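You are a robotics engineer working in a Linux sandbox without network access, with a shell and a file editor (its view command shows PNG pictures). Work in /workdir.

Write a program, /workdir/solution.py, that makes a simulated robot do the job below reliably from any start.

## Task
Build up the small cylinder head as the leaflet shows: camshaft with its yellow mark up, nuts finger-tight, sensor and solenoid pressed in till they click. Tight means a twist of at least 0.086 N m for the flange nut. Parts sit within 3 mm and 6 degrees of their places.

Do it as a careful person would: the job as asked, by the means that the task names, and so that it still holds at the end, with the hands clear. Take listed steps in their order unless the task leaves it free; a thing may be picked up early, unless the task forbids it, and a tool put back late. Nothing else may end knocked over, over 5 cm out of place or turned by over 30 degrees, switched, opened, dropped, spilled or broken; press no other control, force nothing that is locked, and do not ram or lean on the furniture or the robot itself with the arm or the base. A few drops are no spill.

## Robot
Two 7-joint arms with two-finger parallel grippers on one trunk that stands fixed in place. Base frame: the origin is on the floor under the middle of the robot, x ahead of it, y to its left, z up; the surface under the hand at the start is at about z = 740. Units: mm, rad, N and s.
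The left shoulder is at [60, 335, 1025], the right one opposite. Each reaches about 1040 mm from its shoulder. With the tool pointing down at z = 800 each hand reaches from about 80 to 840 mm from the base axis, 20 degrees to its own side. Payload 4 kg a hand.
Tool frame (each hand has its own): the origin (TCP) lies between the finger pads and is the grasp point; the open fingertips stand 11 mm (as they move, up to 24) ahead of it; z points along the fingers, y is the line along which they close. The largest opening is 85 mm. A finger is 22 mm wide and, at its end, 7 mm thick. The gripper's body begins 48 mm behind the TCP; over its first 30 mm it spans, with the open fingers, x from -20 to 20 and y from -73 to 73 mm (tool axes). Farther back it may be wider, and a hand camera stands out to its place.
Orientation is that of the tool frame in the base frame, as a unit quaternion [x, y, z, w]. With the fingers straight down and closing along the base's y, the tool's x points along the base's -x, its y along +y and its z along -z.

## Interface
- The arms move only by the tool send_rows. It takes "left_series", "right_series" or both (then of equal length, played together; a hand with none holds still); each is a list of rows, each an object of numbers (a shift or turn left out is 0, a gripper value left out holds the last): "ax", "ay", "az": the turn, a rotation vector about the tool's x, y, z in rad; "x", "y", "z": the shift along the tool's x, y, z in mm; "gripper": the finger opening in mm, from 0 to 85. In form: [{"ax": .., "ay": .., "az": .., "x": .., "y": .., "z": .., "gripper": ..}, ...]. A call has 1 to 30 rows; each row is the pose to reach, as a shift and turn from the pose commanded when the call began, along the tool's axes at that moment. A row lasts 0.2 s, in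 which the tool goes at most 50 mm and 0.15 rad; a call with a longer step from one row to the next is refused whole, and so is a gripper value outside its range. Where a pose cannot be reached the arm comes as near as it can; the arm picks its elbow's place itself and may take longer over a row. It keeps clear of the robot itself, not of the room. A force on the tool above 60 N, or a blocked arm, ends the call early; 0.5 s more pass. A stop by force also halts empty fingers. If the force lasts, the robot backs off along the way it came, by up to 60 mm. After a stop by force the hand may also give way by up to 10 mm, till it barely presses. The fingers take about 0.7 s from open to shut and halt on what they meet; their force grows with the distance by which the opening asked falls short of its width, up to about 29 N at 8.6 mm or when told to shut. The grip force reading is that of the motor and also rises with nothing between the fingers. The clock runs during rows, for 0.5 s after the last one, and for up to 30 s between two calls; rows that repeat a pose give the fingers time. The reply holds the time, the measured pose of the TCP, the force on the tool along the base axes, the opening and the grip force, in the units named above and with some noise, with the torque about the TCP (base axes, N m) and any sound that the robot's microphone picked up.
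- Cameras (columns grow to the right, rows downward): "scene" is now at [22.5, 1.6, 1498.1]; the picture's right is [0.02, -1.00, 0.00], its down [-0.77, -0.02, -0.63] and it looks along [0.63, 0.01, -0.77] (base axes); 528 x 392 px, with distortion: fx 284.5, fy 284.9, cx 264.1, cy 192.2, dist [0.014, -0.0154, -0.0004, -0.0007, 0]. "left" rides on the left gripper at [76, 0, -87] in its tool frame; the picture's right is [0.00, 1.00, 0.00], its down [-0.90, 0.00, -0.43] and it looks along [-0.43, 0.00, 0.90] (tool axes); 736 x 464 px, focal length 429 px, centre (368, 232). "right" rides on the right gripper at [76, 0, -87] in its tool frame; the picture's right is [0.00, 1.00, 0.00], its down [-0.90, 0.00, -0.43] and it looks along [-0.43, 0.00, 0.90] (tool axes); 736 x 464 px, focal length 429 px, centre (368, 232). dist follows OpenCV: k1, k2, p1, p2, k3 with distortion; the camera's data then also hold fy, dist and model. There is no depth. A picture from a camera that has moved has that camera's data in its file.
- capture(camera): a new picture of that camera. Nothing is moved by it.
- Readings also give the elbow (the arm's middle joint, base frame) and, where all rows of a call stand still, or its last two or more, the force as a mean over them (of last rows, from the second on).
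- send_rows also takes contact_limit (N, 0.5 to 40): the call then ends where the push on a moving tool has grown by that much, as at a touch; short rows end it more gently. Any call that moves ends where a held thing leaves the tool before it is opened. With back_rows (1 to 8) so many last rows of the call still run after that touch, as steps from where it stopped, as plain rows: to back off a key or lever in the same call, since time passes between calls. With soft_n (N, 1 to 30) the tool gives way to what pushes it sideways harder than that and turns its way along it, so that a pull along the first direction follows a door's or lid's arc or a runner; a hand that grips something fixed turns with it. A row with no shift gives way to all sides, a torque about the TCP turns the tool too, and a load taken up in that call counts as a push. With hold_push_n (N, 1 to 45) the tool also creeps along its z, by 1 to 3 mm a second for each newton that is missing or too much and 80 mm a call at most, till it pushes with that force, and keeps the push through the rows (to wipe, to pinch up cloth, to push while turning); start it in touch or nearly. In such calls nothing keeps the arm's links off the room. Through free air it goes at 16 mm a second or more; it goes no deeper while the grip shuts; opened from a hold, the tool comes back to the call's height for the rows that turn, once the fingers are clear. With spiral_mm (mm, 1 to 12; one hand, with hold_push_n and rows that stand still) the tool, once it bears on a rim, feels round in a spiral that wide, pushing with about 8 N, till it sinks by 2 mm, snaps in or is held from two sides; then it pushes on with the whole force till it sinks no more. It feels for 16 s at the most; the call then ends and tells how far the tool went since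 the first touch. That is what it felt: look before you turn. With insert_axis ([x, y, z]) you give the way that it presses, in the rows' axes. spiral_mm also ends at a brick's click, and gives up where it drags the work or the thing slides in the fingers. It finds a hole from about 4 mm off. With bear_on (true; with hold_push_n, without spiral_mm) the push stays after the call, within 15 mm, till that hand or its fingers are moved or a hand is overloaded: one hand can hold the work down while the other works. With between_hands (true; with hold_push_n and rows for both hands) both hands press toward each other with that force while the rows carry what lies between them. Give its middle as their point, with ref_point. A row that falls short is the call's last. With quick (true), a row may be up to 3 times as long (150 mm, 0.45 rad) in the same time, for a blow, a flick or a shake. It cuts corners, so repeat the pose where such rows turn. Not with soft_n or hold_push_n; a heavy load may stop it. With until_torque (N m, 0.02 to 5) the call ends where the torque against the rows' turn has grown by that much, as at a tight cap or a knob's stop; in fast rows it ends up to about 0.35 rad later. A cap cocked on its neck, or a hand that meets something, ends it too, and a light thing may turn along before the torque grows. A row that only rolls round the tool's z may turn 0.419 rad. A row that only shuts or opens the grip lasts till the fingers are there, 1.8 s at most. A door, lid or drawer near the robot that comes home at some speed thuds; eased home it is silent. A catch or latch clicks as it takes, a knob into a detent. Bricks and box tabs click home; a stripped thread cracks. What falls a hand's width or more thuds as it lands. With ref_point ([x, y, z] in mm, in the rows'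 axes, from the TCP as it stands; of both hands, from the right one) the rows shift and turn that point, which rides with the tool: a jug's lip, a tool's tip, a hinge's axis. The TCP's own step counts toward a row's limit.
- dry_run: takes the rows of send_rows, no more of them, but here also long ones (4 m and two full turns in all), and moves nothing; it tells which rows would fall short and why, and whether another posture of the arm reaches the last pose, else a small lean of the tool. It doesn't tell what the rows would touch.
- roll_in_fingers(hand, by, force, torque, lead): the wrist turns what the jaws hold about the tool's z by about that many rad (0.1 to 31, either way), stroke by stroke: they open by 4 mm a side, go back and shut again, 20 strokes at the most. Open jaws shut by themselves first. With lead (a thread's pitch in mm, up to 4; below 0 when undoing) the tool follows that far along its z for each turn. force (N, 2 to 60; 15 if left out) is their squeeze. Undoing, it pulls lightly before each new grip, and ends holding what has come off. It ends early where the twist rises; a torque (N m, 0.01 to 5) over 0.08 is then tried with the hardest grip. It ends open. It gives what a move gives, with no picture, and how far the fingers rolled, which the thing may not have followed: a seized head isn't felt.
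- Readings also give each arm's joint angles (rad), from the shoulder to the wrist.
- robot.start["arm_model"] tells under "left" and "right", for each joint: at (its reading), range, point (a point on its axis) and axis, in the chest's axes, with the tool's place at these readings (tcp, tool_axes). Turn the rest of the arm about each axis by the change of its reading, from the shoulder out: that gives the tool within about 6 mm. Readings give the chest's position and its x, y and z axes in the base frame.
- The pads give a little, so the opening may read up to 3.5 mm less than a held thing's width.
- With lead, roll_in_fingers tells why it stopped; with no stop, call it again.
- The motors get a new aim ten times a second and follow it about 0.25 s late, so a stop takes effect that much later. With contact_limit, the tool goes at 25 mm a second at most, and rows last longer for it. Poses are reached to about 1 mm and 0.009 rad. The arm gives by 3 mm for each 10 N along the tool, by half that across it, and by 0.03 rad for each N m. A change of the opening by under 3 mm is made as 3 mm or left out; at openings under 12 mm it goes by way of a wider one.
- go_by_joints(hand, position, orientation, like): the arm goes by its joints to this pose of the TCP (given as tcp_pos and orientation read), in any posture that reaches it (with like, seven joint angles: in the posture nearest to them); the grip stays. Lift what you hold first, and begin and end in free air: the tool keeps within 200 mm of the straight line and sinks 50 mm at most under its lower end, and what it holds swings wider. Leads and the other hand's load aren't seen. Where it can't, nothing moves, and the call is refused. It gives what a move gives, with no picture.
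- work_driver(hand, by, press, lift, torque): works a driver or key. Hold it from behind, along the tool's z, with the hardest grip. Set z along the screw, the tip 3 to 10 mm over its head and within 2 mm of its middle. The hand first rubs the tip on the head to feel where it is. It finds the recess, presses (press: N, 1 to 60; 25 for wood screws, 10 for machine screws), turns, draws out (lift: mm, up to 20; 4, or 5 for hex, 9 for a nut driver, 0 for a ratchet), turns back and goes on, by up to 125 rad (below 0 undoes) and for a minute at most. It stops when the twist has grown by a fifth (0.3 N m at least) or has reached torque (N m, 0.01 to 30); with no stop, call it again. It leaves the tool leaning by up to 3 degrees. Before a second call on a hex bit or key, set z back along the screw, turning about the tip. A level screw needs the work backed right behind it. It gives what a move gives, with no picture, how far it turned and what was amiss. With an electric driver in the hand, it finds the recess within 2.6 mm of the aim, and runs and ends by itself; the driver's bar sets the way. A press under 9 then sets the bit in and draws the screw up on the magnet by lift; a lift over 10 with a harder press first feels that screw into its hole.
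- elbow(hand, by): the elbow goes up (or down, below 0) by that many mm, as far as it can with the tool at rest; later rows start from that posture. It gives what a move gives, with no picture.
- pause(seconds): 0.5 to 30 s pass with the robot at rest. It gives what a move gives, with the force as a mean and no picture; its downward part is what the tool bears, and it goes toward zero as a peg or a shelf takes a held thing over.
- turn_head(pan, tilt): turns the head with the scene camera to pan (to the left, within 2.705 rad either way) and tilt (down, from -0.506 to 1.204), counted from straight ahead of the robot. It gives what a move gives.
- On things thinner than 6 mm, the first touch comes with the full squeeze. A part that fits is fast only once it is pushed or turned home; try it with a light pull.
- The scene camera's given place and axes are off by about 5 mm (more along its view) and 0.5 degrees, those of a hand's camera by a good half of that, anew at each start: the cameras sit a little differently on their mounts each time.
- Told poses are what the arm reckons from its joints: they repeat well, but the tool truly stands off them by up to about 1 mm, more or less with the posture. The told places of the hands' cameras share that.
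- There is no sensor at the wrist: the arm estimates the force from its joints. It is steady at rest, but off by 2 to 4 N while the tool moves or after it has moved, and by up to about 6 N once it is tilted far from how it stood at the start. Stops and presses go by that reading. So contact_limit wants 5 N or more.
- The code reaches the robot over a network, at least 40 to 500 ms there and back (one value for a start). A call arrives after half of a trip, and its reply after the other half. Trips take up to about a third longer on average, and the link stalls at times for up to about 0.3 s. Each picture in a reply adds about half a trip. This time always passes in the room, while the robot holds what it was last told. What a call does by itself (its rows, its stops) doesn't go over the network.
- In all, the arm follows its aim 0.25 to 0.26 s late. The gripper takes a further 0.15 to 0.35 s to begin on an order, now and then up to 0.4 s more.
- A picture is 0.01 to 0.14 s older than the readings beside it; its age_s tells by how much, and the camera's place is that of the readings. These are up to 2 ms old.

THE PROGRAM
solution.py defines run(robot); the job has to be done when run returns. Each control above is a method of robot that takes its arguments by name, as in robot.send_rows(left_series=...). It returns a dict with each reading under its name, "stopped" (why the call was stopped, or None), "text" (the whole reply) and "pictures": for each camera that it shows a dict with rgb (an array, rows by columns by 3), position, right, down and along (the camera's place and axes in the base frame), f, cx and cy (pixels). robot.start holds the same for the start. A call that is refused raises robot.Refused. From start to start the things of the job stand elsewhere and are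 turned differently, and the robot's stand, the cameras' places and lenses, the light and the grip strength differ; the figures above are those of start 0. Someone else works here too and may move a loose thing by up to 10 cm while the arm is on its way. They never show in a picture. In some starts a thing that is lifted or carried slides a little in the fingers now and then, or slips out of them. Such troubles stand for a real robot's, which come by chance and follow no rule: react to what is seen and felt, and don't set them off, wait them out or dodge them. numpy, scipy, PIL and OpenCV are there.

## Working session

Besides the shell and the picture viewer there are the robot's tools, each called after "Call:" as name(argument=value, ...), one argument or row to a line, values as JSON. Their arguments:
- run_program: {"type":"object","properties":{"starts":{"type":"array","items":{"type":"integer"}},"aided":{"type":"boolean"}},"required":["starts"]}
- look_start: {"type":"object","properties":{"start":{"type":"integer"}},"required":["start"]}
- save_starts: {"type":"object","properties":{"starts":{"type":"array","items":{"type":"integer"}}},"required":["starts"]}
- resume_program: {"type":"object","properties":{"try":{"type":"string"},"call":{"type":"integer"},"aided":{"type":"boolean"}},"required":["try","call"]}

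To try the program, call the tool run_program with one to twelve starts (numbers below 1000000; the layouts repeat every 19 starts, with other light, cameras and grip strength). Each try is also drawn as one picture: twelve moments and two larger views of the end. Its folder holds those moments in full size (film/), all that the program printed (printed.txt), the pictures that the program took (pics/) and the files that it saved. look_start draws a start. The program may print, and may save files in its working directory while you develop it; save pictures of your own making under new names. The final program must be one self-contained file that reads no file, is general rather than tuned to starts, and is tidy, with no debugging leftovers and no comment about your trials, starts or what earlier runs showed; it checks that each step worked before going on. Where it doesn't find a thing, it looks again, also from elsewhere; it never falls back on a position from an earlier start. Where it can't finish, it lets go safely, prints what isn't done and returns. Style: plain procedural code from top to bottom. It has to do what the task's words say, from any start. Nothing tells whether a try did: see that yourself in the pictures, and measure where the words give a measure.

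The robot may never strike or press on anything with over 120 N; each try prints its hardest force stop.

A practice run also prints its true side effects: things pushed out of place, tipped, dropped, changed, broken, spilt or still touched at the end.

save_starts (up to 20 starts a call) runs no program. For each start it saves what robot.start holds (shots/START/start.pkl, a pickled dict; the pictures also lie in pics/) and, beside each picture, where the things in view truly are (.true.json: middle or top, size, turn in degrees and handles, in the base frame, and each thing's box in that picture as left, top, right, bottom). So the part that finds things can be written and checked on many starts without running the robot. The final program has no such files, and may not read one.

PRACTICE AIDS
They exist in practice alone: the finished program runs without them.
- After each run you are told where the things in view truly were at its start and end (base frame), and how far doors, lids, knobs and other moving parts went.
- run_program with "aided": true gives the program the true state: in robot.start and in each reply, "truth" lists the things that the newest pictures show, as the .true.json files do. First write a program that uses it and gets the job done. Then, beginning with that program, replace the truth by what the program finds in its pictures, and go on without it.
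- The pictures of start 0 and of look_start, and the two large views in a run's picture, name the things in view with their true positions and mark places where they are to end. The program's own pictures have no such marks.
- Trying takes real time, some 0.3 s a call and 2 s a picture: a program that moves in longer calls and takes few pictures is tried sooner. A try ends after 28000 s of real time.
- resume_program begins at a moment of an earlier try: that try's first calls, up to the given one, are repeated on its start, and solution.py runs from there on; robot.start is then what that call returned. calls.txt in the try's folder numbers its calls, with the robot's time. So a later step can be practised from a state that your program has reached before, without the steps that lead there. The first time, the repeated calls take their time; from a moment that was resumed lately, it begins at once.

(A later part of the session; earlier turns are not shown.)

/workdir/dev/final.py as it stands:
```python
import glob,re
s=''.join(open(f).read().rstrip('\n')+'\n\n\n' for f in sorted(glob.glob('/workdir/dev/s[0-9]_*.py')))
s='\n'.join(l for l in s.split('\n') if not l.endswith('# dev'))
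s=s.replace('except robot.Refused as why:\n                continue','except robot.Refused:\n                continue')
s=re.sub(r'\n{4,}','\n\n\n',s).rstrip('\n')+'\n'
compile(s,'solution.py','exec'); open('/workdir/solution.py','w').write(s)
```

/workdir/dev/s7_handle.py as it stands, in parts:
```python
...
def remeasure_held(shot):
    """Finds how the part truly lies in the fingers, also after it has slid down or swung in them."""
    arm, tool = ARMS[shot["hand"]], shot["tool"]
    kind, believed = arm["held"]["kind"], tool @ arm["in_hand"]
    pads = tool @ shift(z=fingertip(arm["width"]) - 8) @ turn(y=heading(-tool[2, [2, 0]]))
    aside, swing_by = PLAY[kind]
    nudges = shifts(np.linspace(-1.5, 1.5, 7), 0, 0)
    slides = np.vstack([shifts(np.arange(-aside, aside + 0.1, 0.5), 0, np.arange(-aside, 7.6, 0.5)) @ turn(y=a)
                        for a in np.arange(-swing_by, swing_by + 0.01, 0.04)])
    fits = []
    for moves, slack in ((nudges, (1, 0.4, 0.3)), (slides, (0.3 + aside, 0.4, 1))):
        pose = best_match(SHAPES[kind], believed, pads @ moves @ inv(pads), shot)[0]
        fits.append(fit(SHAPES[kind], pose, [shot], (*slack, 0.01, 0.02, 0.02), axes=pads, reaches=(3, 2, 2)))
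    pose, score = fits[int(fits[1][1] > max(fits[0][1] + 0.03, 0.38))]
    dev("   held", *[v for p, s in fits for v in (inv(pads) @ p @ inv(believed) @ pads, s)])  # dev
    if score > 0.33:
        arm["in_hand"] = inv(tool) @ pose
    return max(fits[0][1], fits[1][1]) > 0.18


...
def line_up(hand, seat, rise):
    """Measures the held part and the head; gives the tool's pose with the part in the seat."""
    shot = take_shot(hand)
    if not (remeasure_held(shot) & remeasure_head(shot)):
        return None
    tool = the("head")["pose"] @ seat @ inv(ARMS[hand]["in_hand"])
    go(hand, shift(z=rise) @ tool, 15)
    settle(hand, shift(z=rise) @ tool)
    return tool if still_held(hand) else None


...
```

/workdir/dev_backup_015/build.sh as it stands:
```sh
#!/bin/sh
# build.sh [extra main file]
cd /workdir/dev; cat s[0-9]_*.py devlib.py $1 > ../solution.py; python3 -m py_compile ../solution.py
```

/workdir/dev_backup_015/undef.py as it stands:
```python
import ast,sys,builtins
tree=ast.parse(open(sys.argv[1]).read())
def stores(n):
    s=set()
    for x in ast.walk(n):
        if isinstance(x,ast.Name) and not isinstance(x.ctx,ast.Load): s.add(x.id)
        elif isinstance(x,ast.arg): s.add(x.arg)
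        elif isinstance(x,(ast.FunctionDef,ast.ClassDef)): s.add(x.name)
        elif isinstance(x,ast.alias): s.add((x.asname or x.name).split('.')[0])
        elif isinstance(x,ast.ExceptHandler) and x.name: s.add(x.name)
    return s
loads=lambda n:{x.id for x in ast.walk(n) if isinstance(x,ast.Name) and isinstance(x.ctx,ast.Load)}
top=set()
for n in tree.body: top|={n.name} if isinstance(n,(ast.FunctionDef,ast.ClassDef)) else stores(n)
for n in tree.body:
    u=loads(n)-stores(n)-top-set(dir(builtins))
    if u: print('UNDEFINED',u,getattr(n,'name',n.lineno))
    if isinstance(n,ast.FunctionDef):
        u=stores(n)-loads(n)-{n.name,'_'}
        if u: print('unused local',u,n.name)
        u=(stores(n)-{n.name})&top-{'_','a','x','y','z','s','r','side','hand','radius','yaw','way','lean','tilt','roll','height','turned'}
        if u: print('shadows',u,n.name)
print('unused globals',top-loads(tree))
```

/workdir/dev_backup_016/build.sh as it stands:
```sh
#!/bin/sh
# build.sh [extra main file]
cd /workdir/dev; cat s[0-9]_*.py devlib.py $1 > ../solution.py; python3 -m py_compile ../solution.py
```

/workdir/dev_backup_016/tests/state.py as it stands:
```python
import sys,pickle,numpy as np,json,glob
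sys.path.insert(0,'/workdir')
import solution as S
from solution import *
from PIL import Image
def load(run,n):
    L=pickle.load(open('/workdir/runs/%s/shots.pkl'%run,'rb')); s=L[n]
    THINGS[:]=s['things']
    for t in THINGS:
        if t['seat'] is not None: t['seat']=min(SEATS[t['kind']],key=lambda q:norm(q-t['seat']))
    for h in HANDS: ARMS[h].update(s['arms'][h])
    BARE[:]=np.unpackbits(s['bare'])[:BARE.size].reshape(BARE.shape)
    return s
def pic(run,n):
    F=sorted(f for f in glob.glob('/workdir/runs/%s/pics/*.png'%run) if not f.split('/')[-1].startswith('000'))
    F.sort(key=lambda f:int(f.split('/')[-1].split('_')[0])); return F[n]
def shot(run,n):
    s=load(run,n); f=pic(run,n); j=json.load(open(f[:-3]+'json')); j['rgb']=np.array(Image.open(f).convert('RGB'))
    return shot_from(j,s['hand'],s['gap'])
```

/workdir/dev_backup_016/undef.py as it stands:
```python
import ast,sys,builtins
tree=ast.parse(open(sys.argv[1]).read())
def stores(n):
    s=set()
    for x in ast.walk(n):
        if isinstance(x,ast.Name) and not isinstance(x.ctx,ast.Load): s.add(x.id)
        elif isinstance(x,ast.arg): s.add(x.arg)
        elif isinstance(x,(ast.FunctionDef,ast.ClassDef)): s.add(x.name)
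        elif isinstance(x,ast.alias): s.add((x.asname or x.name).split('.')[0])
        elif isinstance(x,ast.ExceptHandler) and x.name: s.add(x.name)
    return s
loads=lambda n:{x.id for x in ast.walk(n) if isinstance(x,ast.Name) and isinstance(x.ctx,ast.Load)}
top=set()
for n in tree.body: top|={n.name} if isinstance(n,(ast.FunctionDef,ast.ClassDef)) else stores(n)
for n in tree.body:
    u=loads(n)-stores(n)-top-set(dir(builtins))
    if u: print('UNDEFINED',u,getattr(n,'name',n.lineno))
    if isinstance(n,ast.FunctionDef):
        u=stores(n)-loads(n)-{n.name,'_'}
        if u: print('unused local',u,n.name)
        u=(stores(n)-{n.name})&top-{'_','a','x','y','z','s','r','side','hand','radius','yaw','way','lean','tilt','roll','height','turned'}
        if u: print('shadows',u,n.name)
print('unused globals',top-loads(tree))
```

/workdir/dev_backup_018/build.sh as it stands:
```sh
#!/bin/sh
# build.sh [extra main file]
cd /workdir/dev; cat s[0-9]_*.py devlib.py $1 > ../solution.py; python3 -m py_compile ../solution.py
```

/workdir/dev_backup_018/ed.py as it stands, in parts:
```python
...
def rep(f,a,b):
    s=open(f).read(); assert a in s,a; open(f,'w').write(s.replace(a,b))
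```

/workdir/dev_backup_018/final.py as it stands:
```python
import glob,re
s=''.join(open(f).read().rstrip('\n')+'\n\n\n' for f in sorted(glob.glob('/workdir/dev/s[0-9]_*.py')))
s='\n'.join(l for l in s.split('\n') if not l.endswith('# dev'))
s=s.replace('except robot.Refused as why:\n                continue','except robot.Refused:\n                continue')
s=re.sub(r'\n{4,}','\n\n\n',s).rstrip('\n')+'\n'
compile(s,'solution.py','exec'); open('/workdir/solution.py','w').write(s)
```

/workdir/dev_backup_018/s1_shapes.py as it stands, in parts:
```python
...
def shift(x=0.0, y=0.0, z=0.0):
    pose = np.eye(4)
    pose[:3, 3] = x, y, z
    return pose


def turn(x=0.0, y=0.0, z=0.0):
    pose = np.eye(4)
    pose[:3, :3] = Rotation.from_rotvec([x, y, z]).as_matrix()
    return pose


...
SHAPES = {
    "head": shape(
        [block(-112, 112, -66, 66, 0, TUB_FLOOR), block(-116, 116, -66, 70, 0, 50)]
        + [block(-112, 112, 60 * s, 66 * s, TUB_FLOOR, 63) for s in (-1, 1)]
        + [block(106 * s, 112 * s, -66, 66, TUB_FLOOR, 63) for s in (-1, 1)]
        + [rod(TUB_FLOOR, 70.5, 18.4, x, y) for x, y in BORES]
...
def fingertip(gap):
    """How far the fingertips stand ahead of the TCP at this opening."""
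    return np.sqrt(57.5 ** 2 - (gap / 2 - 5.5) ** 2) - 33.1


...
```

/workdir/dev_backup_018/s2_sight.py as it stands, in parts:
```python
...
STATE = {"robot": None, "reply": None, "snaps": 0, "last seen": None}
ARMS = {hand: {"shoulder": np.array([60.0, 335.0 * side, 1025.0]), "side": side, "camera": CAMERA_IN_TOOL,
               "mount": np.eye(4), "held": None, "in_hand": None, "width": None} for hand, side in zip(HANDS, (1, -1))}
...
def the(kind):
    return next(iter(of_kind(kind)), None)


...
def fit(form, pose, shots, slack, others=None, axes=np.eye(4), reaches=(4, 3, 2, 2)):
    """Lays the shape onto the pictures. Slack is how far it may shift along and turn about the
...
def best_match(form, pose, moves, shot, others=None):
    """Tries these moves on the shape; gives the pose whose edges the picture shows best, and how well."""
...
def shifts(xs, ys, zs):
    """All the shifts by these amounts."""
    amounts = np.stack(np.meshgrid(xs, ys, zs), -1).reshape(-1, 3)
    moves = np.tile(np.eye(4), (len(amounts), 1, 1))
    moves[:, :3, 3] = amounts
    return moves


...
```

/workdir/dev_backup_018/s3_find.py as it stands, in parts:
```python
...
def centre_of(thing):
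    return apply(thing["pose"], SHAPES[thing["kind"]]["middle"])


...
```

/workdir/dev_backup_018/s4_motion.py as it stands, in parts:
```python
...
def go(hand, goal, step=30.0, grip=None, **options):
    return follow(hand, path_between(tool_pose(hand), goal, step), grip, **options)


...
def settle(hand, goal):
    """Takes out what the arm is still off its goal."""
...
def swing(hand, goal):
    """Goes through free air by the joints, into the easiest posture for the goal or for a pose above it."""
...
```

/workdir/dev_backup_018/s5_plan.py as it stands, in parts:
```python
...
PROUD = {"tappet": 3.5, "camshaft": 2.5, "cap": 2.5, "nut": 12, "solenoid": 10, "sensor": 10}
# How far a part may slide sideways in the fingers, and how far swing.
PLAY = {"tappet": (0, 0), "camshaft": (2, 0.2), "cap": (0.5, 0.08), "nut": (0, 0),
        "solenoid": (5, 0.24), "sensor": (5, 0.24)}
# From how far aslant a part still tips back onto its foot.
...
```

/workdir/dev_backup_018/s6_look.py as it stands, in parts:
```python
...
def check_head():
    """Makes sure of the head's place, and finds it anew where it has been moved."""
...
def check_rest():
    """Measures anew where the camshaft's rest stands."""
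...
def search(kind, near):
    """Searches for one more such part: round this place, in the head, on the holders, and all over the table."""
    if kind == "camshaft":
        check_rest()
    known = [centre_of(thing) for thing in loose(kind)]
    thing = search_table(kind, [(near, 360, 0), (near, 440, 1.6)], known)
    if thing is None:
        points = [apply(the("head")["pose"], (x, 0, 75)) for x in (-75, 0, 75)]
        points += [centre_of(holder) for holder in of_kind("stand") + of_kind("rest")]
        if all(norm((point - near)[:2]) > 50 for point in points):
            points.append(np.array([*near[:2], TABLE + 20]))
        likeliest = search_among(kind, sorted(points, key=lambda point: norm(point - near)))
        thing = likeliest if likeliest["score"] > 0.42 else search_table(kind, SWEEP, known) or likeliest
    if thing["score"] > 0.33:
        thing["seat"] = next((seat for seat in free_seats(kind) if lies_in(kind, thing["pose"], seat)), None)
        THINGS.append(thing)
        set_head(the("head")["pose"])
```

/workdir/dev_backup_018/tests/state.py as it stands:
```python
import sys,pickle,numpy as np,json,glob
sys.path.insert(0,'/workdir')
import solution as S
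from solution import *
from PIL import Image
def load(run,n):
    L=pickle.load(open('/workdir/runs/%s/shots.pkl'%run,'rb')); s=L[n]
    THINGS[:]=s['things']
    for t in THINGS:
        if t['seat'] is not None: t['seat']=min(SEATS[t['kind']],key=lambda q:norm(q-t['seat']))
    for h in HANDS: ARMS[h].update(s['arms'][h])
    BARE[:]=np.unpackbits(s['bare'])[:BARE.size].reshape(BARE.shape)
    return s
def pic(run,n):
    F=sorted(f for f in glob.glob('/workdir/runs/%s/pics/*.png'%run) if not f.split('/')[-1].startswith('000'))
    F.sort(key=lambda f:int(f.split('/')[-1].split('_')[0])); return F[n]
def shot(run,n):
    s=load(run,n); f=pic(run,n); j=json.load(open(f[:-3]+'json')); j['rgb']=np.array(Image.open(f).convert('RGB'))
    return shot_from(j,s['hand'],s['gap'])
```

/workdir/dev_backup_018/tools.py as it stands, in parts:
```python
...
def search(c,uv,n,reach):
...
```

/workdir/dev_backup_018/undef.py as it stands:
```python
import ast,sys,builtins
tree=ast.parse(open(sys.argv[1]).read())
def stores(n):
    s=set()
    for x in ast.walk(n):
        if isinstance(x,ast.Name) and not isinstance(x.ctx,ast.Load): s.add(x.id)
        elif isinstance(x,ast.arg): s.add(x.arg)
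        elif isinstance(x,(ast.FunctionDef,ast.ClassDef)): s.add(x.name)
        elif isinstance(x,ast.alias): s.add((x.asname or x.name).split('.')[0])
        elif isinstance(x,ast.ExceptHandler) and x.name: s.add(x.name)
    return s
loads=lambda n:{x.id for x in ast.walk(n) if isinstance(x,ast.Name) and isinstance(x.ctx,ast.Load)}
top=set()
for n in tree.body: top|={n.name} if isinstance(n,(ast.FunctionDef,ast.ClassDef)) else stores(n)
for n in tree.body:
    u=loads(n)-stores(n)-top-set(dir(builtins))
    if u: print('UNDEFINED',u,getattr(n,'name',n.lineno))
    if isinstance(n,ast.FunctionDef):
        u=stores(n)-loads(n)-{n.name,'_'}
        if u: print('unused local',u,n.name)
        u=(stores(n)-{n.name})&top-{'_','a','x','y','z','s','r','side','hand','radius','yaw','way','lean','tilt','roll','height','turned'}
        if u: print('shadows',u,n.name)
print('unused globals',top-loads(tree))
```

View /tmp/a.png

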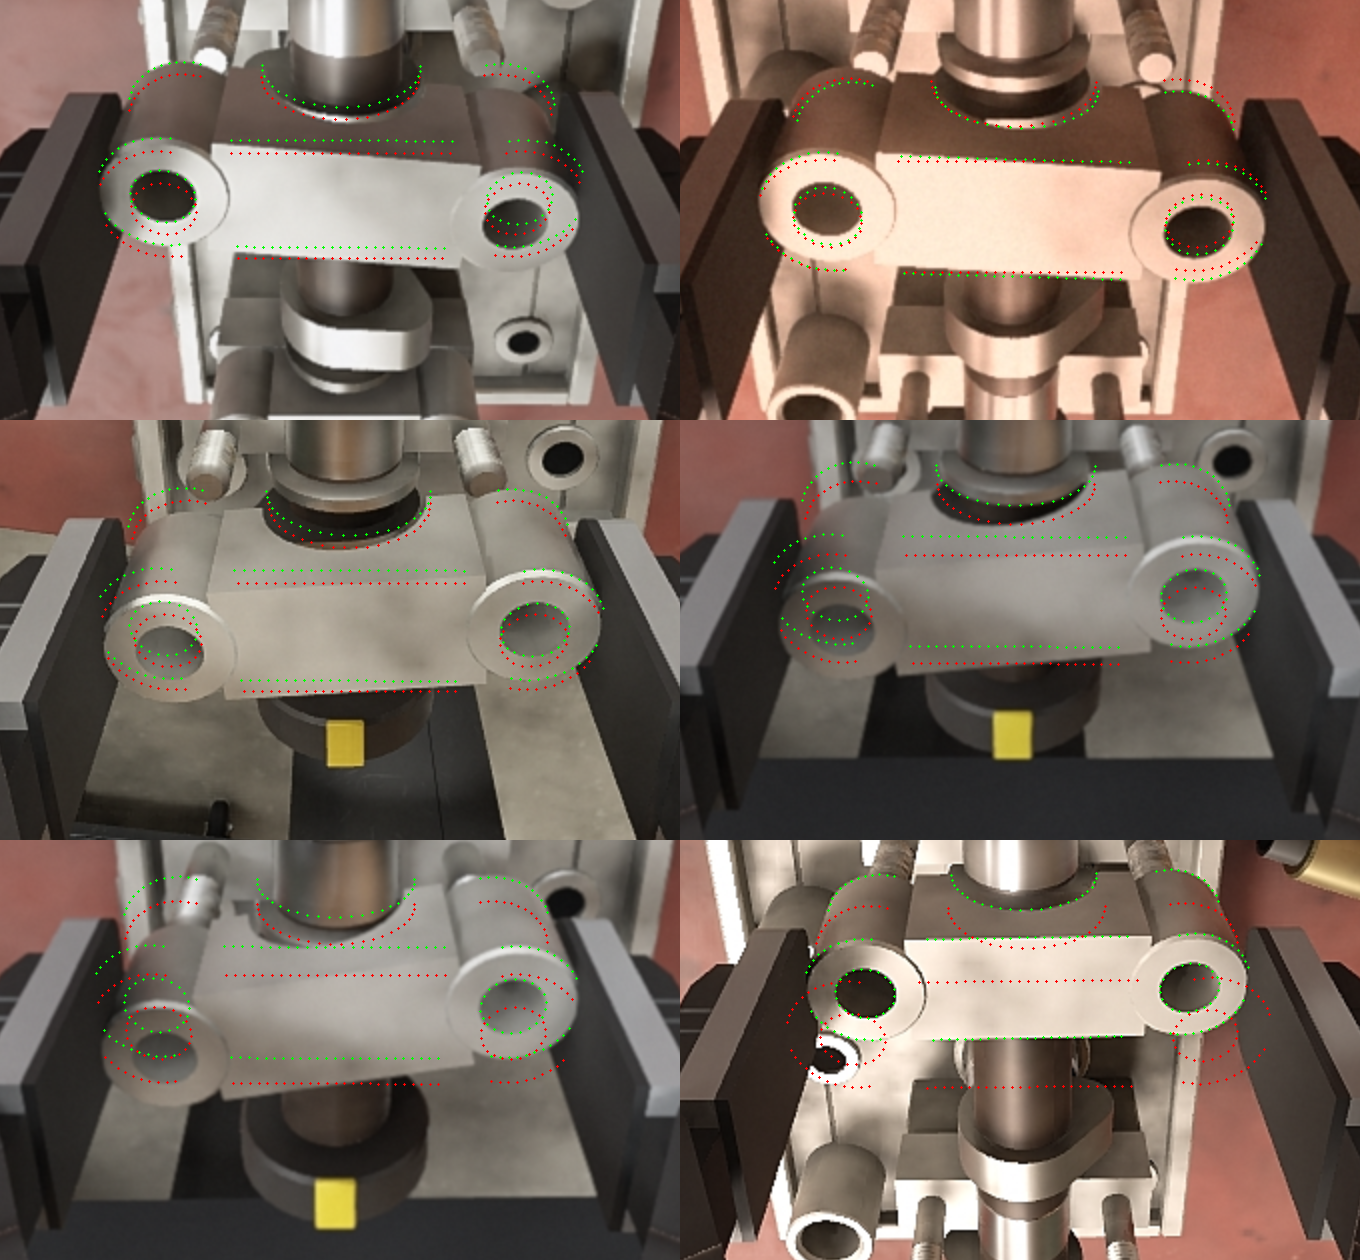

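```bash
cd /workdir/dev; ./build.sh; cat > tests/k3.py <<'P'
from state import *
import re,os
for f in sorted(glob.glob('/workdir/runs/01[4-9]_*/log.txt')):
    run=f.split('/')[-2]; kind=None; out=[]; last=None
    for l in open(f):
        m=re.search(r'PLAN (\w+)',l)
        if m:
            kind=m[1]
            if kind=='cap': out.append([])
        m=re.search(r'shot (\d+)',l)
        if m: last=int(m[1])
        if kind=='cap' and ' shut ' in l: t0=float(l.split()[0])
        if kind=='cap' and ' held <' in l: out[-1].append((last,float(l.split()[0])-t0))
    if not os.path.exists('/workdir/runs/%s/pics'%run): continue
    line_=run
    for seq in out:
        if not seq: continue
        line_+=' |'
        for n,t in seq:
            try: sh=shot(run,n)
            except Exception as e: line_+=' ?'; continue
            arm,tool=ARMS[sh['hand']],sh['tool']; believed=tool@arm['in_hand']
            pads = tool @ shift(z=fingertip(arm["width"]) - 8)
            mv=np.vstack([shifts(np.arange(-1.5,1.6,0.5),0,np.arange(-1,12,0.5))@turn(z=a) for a in np.arange(-0.2,0.21,0.02)])
            p=best_match(SHAPES['cap'],believed,pads@mv@inv(pads),sh)[0]
            p,s=fit(SHAPES['cap'],p,[sh],(1,0.4,1,0.02,0.03,0.03),axes=pads,reaches=(3,2,2))
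            y=(inv(tool)@p)[:3,1]
            line_+=' %.0fs:%.1f(%.2f)'%(t,np.degrees(np.arctan(y[0]/y[1])),s)
    print(line_,flush=True)
P
cd tests; timeout 560 python3 k3.py; cd ..; python3 final.py
```

```text
014_start103 | 3s:-0.1(0.74) 10s:-0.1(0.85) 13s:-0.1(0.81) | 2s:0.1(0.83) 9s:-0.0(0.79) 12s:0.1(0.77)
014_start108 | 2s:-0.0(0.70) 7s:-0.1(0.75) 11s:-0.2(0.74) | 2s:0.1(0.76) 7s:0.2(0.91) 11s:0.2(0.86)
014_start109 | 3s:-0.1(0.71) 10s:-0.1(0.63) 15s:-0.1(0.63) | 3s:0.1(0.87) 9s:-0.0(0.77) 14s:-0.0(0.76)
014_start111 | 2s:0.4(0.73) 10s:0.6(0.85) 14s:0.5(0.82) | 2s:-0.0(0.70) 9s:-5.7(0.75) 13s:-5.6(0.81)
015_start100 | 2s:-0.2(0.57) 8s:-0.2(0.75) 11s:-0.2(0.68) | 2s:-0.1(0.60) 8s:0.0(0.70) 11s:-0.0(0.67)
015_start101 | 3s:0.2(0.75) 13s:0.2(0.81) 17s:0.1(0.78) | 3s:-0.0(0.75) 8s:-0.1(0.75) 12s:-0.2(0.79)
015_start102 | 3s:-0.1(0.79) 9s:0.0(0.68) 12s:-0.1(0.63) | 3s:0.1(0.74) 11s:0.1(0.81) 15s:0.1(0.80)
015_start104 | 3s:0.0(0.78) 8s:0.1(0.85) 12s:0.2(0.80) | 3s:-0.2(0.84) 7s:-0.2(0.74) 8s:-0.2(0.76)
015_start105 | 3s:0.3(0.75) 10s:0.3(0.75) 14s:0.3(0.71) | 3s:0.0(0.88) 8s:0.0(0.76) 12s:0.0(0.73)
015_start106 | 2s:-0.2(0.76) 7s:-0.2(0.79) 10s:-0.3(0.77) | 2s:0.1(0.83) 7s:0.1(0.81) 10s:0.2(0.81)
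015_start107 | 2s:0.0(0.74) 7s:-0.1(0.77) 10s:-0.2(0.76) | 2s:0.1(0.73) 12s:0.2(0.73) 13s:0.2(0.74)
015_start110 | 2s:0.0(0.75) 9s:0.1(0.86) 12s:-0.1(0.81) | 2s:0.3(0.70) 7s:0.4(0.72) 10s:0.4(0.73)
015_start112 | 2s:0.2(0.73) 10s:0.2(0.79) 13s:0.2(0.75) | 2s:0.2(0.75) 7s:0.4(0.80) 10s:0.3(0.76)
015_start113 | 3s:-0.1(0.86) 10s:-4.7(0.79) 15s:-4.8(0.78) | 3s:0.0(0.77) 10s:-0.1(0.68) 14s:-0.2(0.66)
015_start114 | 2s:0.1(0.73) 10s:4.6(0.70) 13s:4.6(0.69) | 2s:-0.0(0.76) 8s:-0.1(0.71) 11s:-0.1(0.70)
015_start206 | 2s:0.4(0.69) 11s:0.6(0.88) 14s:0.5(0.83) | 2s:0.1(0.74) 9s:0.2(0.83) 13s:0.2(0.83)
016_start115 | 2s:-0.1(0.66) 8s:0.0(0.72) 11s:0.0(0.68) | 2s:0.2(0.62)
016_start116 | 2s:0.2(0.78) 6s:7.1(0.64) 9s:10.7(0.69) | 2s:0.1(0.86) | 2s:-0.0(0.74) 8s:0.0(0.69) 11s:-0.0(0.68) | 2s:-0.1(0.77) 10s:-0.1(0.68) 13s:-0.1(0.68)
016_start117 | 2s:-0.1(0.83) | 2s:-0.3(0.84) 7s:-0.2(0.87) 10s:-0.3(0.83) | 2s:-0.3(0.55) | 2s:0.2(0.61) 8s:0.4(0.85) 11s:0.4(0.80)
016_start118 | 3s:0.1(0.70) 8s:0.3(0.86) 11s:0.2(0.82) | 2s:-0.1(0.73)
016_start119 | 3s:0.3(0.70) | 2s:-0.0(0.76) 8s:0.1(0.85) 12s:0.1(0.83)
016_start120 | 3s:0.3(0.76) 13s:0.3(0.83) 17s:0.2(0.81) | 3s:-0.2(0.80) 8s:-0.2(0.79) 12s:-0.2(0.80)
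016_start121
016_start122 | 2s:-0.3(0.82) 9s:-0.3(0.89) 13s:-0.4(0.85) | 2s:0.1(0.73) 13s:0.0(0.88) 17s:-0.1(0.83)
016_start123 | 2s:0.3(0.78) 7s:0.5(0.80) 10s:0.5(0.77) | 2s:-0.2(0.86)
016_start124 | 2s:0.4(0.77) 10s:0.4(0.71) 14s:0.4(0.70) | 2s:0.4(0.86) 8s:0.4(0.73) 11s:0.4(0.75)
016_start125 | 3s:0.0(0.85) 8s:0.0(0.85) 12s:0.0(0.85) | 3s:0.2(0.83) 10s:0.1(0.83) 14s:0.2(0.84)
016_start126 | 2s:0.1(0.83) | 2s:-0.3(0.86) 9s:-0.2(0.83) 13s:-0.3(0.81) | 2s:0.1(0.71) 8s:0.1(0.71) 12s:0.0(0.74)
017_start127
017_start128
017_start129
017_start130
017_start131
017_start132
019_start141 | 2s:-0.1(0.74) 7s:0.1(0.82) 11s:0.2(0.82) | 3s:-0.3(0.70) 13s:-0.3(0.85) 16s:-0.4(0.86)
019_start142 | 2s:-0.0(0.76) 7s:0.1(0.84) 10s:0.1(0.81) | 2s:-0.0(0.83) 6s:-0.1(0.67) 10s:-0.1(0.71)
019_start143 | 3s:0.0(0.76) 11s:0.1(0.72) 16s:0.1(0.71) | 3s:0.1(0.88) 9s:0.1(0.76) 14s:0.1(0.76)
019_start144 | 2s:0.4(0.85) 7s:0.5(0.86) 10s:0.4(0.86) | 2s:-0.4(0.85) 9s:-0.4(0.85) 12s:-0.4(0.85)
019_start145 | 2s:0.2(0.79) 11s:0.2(0.82) | 2s:-0.0(0.77) 9s:-0.1(0.74) | 3s:-0.3(0.83) 6s:-0.3(0.85) 8s:-0.4(0.82) | 2s:-0.3(0.90) 7s:-0.3(0.87) 11s:-0.4(0.85)
019_start146 | 2s:-0.1(0.78) 8s:-0.2(0.88) 13s:-0.1(0.84) | 2s:-0.2(0.79) 8s:-0.2(0.85) 11s:-0.1(0.85)
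019_start147 | 2s:0.3(0.79) 8s:0.4(0.75) 11s:0.3(0.75) | 2s:-0.0(0.89) 7s:-0.1(0.81) 9s:-0.1(0.79)
019_start148 | 2s:-0.3(0.84) 10s:-0.3(0.85) 13s:-0.3(0.82) | 2s:-0.2(0.82) 9s:-0.3(0.88) 12s:-0.2(0.85)
019_start149 | 2s:-0.1(0.69) 10s:0.0(0.87) 13s:0.0(0.86) | 2s:0.3(0.77) 9s:0.4(0.85) 12s:0.3(0.85)
019_start150 | 3s:-0.1(0.75) 11s:0.0(0.84) 15s:-0.0(0.80) | 3s:-0.3(0.84) 8s:-0.3(0.87) 12s:-0.3(0.82)
019_start151 | 2s:-0.1(0.77) 11s:-0.1(0.67) 14s:-0.3(0.70) | 2s:0.0(0.83) 7s:-0.0(0.83) 8s:0.1(0.79)
019_start152 | 2s:0.3(0.69) 8s:0.2(0.68) 11s:0.2(0.65) | 2s:0.5(0.70) 10s:0.4(0.68) 12s:0.5(0.69)
```

```bash
cd /workdir/dev; cat ed.py; python3 - <<'P'
from ed import *
rep('s5_plan.py','''# How far a part may slide sideways in the fingers, and how far swing.
PLAY = {"tappet": (0, 0), "camshaft": (2, 0.2), "cap": (0.5, 0.08), "nut": (0, 0),
        "solenoid": (5, 0.24), "sensor": (5, 0.24)}''','''# How far a part may slide sideways and downwards in the fingers, and how far swing and skew.
PLAY = {"tappet": (0, 8, 0, 0), "camshaft": (2, 9, 0.2, 0), "cap": (0.5, 13, 0.08, 0.2), "nut": (0, 8, 0, 0),
        "solenoid": (5, 9, 0.24, 0), "sensor": (5, 9, 0.24, 0)}''')
rep('s7_handle.py','''    """Finds how the part truly lies in the fingers, also after it has slid down or swung in them."""''','''    """Finds how the part truly lies in the fingers, also after it has slid or turned in them."""''')
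rep('s7_handle.py','''    aside, swing_by = PLAY[kind]
''','''    aside, down, swing_by, skew_by = PLAY[kind]
''')
rep('s7_handle.py','''    slides = np.vstack([shifts(np.arange(-aside, aside + 0.1, 0.5), 0, np.arange(-aside, 7.6, 0.5)) @ turn(y=a)
                        for a in np.arange(-swing_by, swing_by + 0.01, 0.04)])
''','''    slides = shifts(np.arange(-aside, aside + 0.1, 0.5), 0, np.arange(-aside, down, 0.5))
    slides = np.vstack([slides @ turn(0, a, b) for a in np.arange(-swing_by, swing_by + 0.01, 0.04)
                        for b in np.arange(-skew_by, skew_by + 0.01, 0.02)])
''')
rep('s7_handle.py','''    go(hand, shift(z=rise) @ tool, 15)
    settle(hand, shift(z=rise) @ tool)
    return tool if''','''    if go(hand, shift(z=rise) @ tool, 15):
        settle(hand, shift(z=rise) @ tool)
    return tool if''')
rep('s6_look.py','''    if kind == "camshaft":
        check_rest()
''','''    if norm((near - centre_of(the("head")))[:2]) < 170:
        check_head()
    if kind == "camshaft":
        check_rest()
''')
P
./build.sh; cat > tests/k4.py <<'P'
from state import *
import re,os,time,io,contextlib
tot={}
for f in sorted(glob.glob('/workdir/runs/01[4-9]_*/log.txt')):
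    run=f.split('/')[-2]; kind=None; last=None
    for l in open(f):
        m=re.search(r'PLAN (\w+)',l)
        if m: kind=m[1]
        m=re.search(r'shot (\d+)',l)
        if m: last=int(m[1])
        m=re.search(r'held <\[(.*?)\] \[(.*?)\]> (\S+) <\[(.*?)\] \[(.*?)\]> (\S+)',l)
        if m and (kind=='cap' or float(m[3])<0.47 or float(m[6])>float(m[3])+0.03):
            sh=shot(run,last); STATE['reply']={'time':0}; arm=ARMS[sh['hand']]; before=arm['in_hand'].copy()
            b=io.StringIO(); t=time.time()
            with contextlib.redirect_stdout(b): remeasure_held(sh)
            tot.setdefault(kind,[]).append(time.time()-t)
            n=re.search(r'held <\[(.*?)\] \[(.*?)\]> (\S+) <\[(.*?)\] \[(.*?)\]> (\S+)',b.getvalue())
            ad=lambda m: float(m[6])>max(float(m[3])+0.03,0.38)
            if ad(m)!=ad(n) or (ad(n) and abs(float(m[6])-float(n[6]))>0.03): print(run,last,kind,'OLD',m[3],m[4],m[5],m[6],'NEW',n[3],n[4],'|',n[5],n[6],flush=True)
print({k:(len(v),round(np.mean(v),2)) for k,v in tot.items()})
P
cd tests; timeout 570 python3 k4.py; cd ..; python3 final.py
```

```text
def sub(f,a,b,new):
    s=open(f).read(); i=s.index(a); j=s.index(b,i) if b else len(s); open(f,'w').write(s[:i]+new+s[j:])
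def rep(f,a,b):
    s=open(f).read(); assert a in s,a; open(f,'w').write(s.replace(a,b))
014_start111 62 cap OLD 0.31 0.86 -0.13 1.03 0.41 -2.17 -0.07 0.25 NEW 0.31 -0.2 0.01 -0.08 | 5.64 -0.29 -0.03 0.75
014_start111 63 cap OLD 0.33 0.79 -0.07 1.25 0.29 2.48 -0.01 0.22 NEW 0.33 -0.21 0.01 -0.06 | 5.67 -0.25 -0.08 0.8
015_start113 51 cap OLD 0.22 0.52 -0.28 1.48 0.28 4.21 -0.01 0.27 NEW 0.22 0.2 -0.05 -0.28 | 4.58 0.33 0.07 0.77
015_start113 52 cap OLD 0.32 -0.51 0.01 -0.16 1.29 -4.4 -0.28 0.29 NEW 0.32 0.17 -0.03 -0.29 | 4.59 -0.12 0.06 0.78
015_start114 60 cap OLD 0.25 0.53 0.03 0.51 -0.43 -4.49 0.11 0.22 NEW 0.25 0.1 -0.02 -0.31 | -4.6 -0.11 0.04 0.7
015_start114 61 cap OLD 0.3 0.26 0.08 0.45 -0.98 -4.66 0.2 0.26 NEW 0.3 0.07 -0.02 -0.28 | -4.57 -0.17 0.07 0.69
016_start116 45 cap OLD 0.13 1.01 0.28 2.59 0.8 -2.43 -0.14 0.25 NEW 0.13 0.01 -0.02 -0.06 | -6.91 -0.01 -0.06 0.64
016_start116 46 cap OLD 0.13 0.6 0.3 4.16 -0.33 -4.74 0.09 0.22 NEW 0.13 0.02 -0.02 0.04 | -10.49 -0 -0.11 0.68
019_start145 52 cap OLD 0.15 0.59 0.04 8.64 -0.25 -3.35 0.13 0.37 NEW 0.15 -0.46 -0.16 11.03 | -0.33 -0.22 0.3 0.8
{'tappet': (32, np.float64(0.01)), 'camshaft': (18, np.float64(0.08)), 'cap': (237, np.float64(0.24)), 'nut': (44, np.float64(0.01)), 'sensor': (9, np.float64(0.19)), 'solenoid': (6, np.float64(0.21))}
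```

```bash
cd /workdir/dev; ./build.sh; python3 undef.py ../solution.py; df -h /workdir | tail -1
```

```text
unused local {'covered'} cover
unused local {'hand'} dev_twist
unused globals {'run', '_OUT'}
/dev/vda        252G  5.2G   76G   7% /
```

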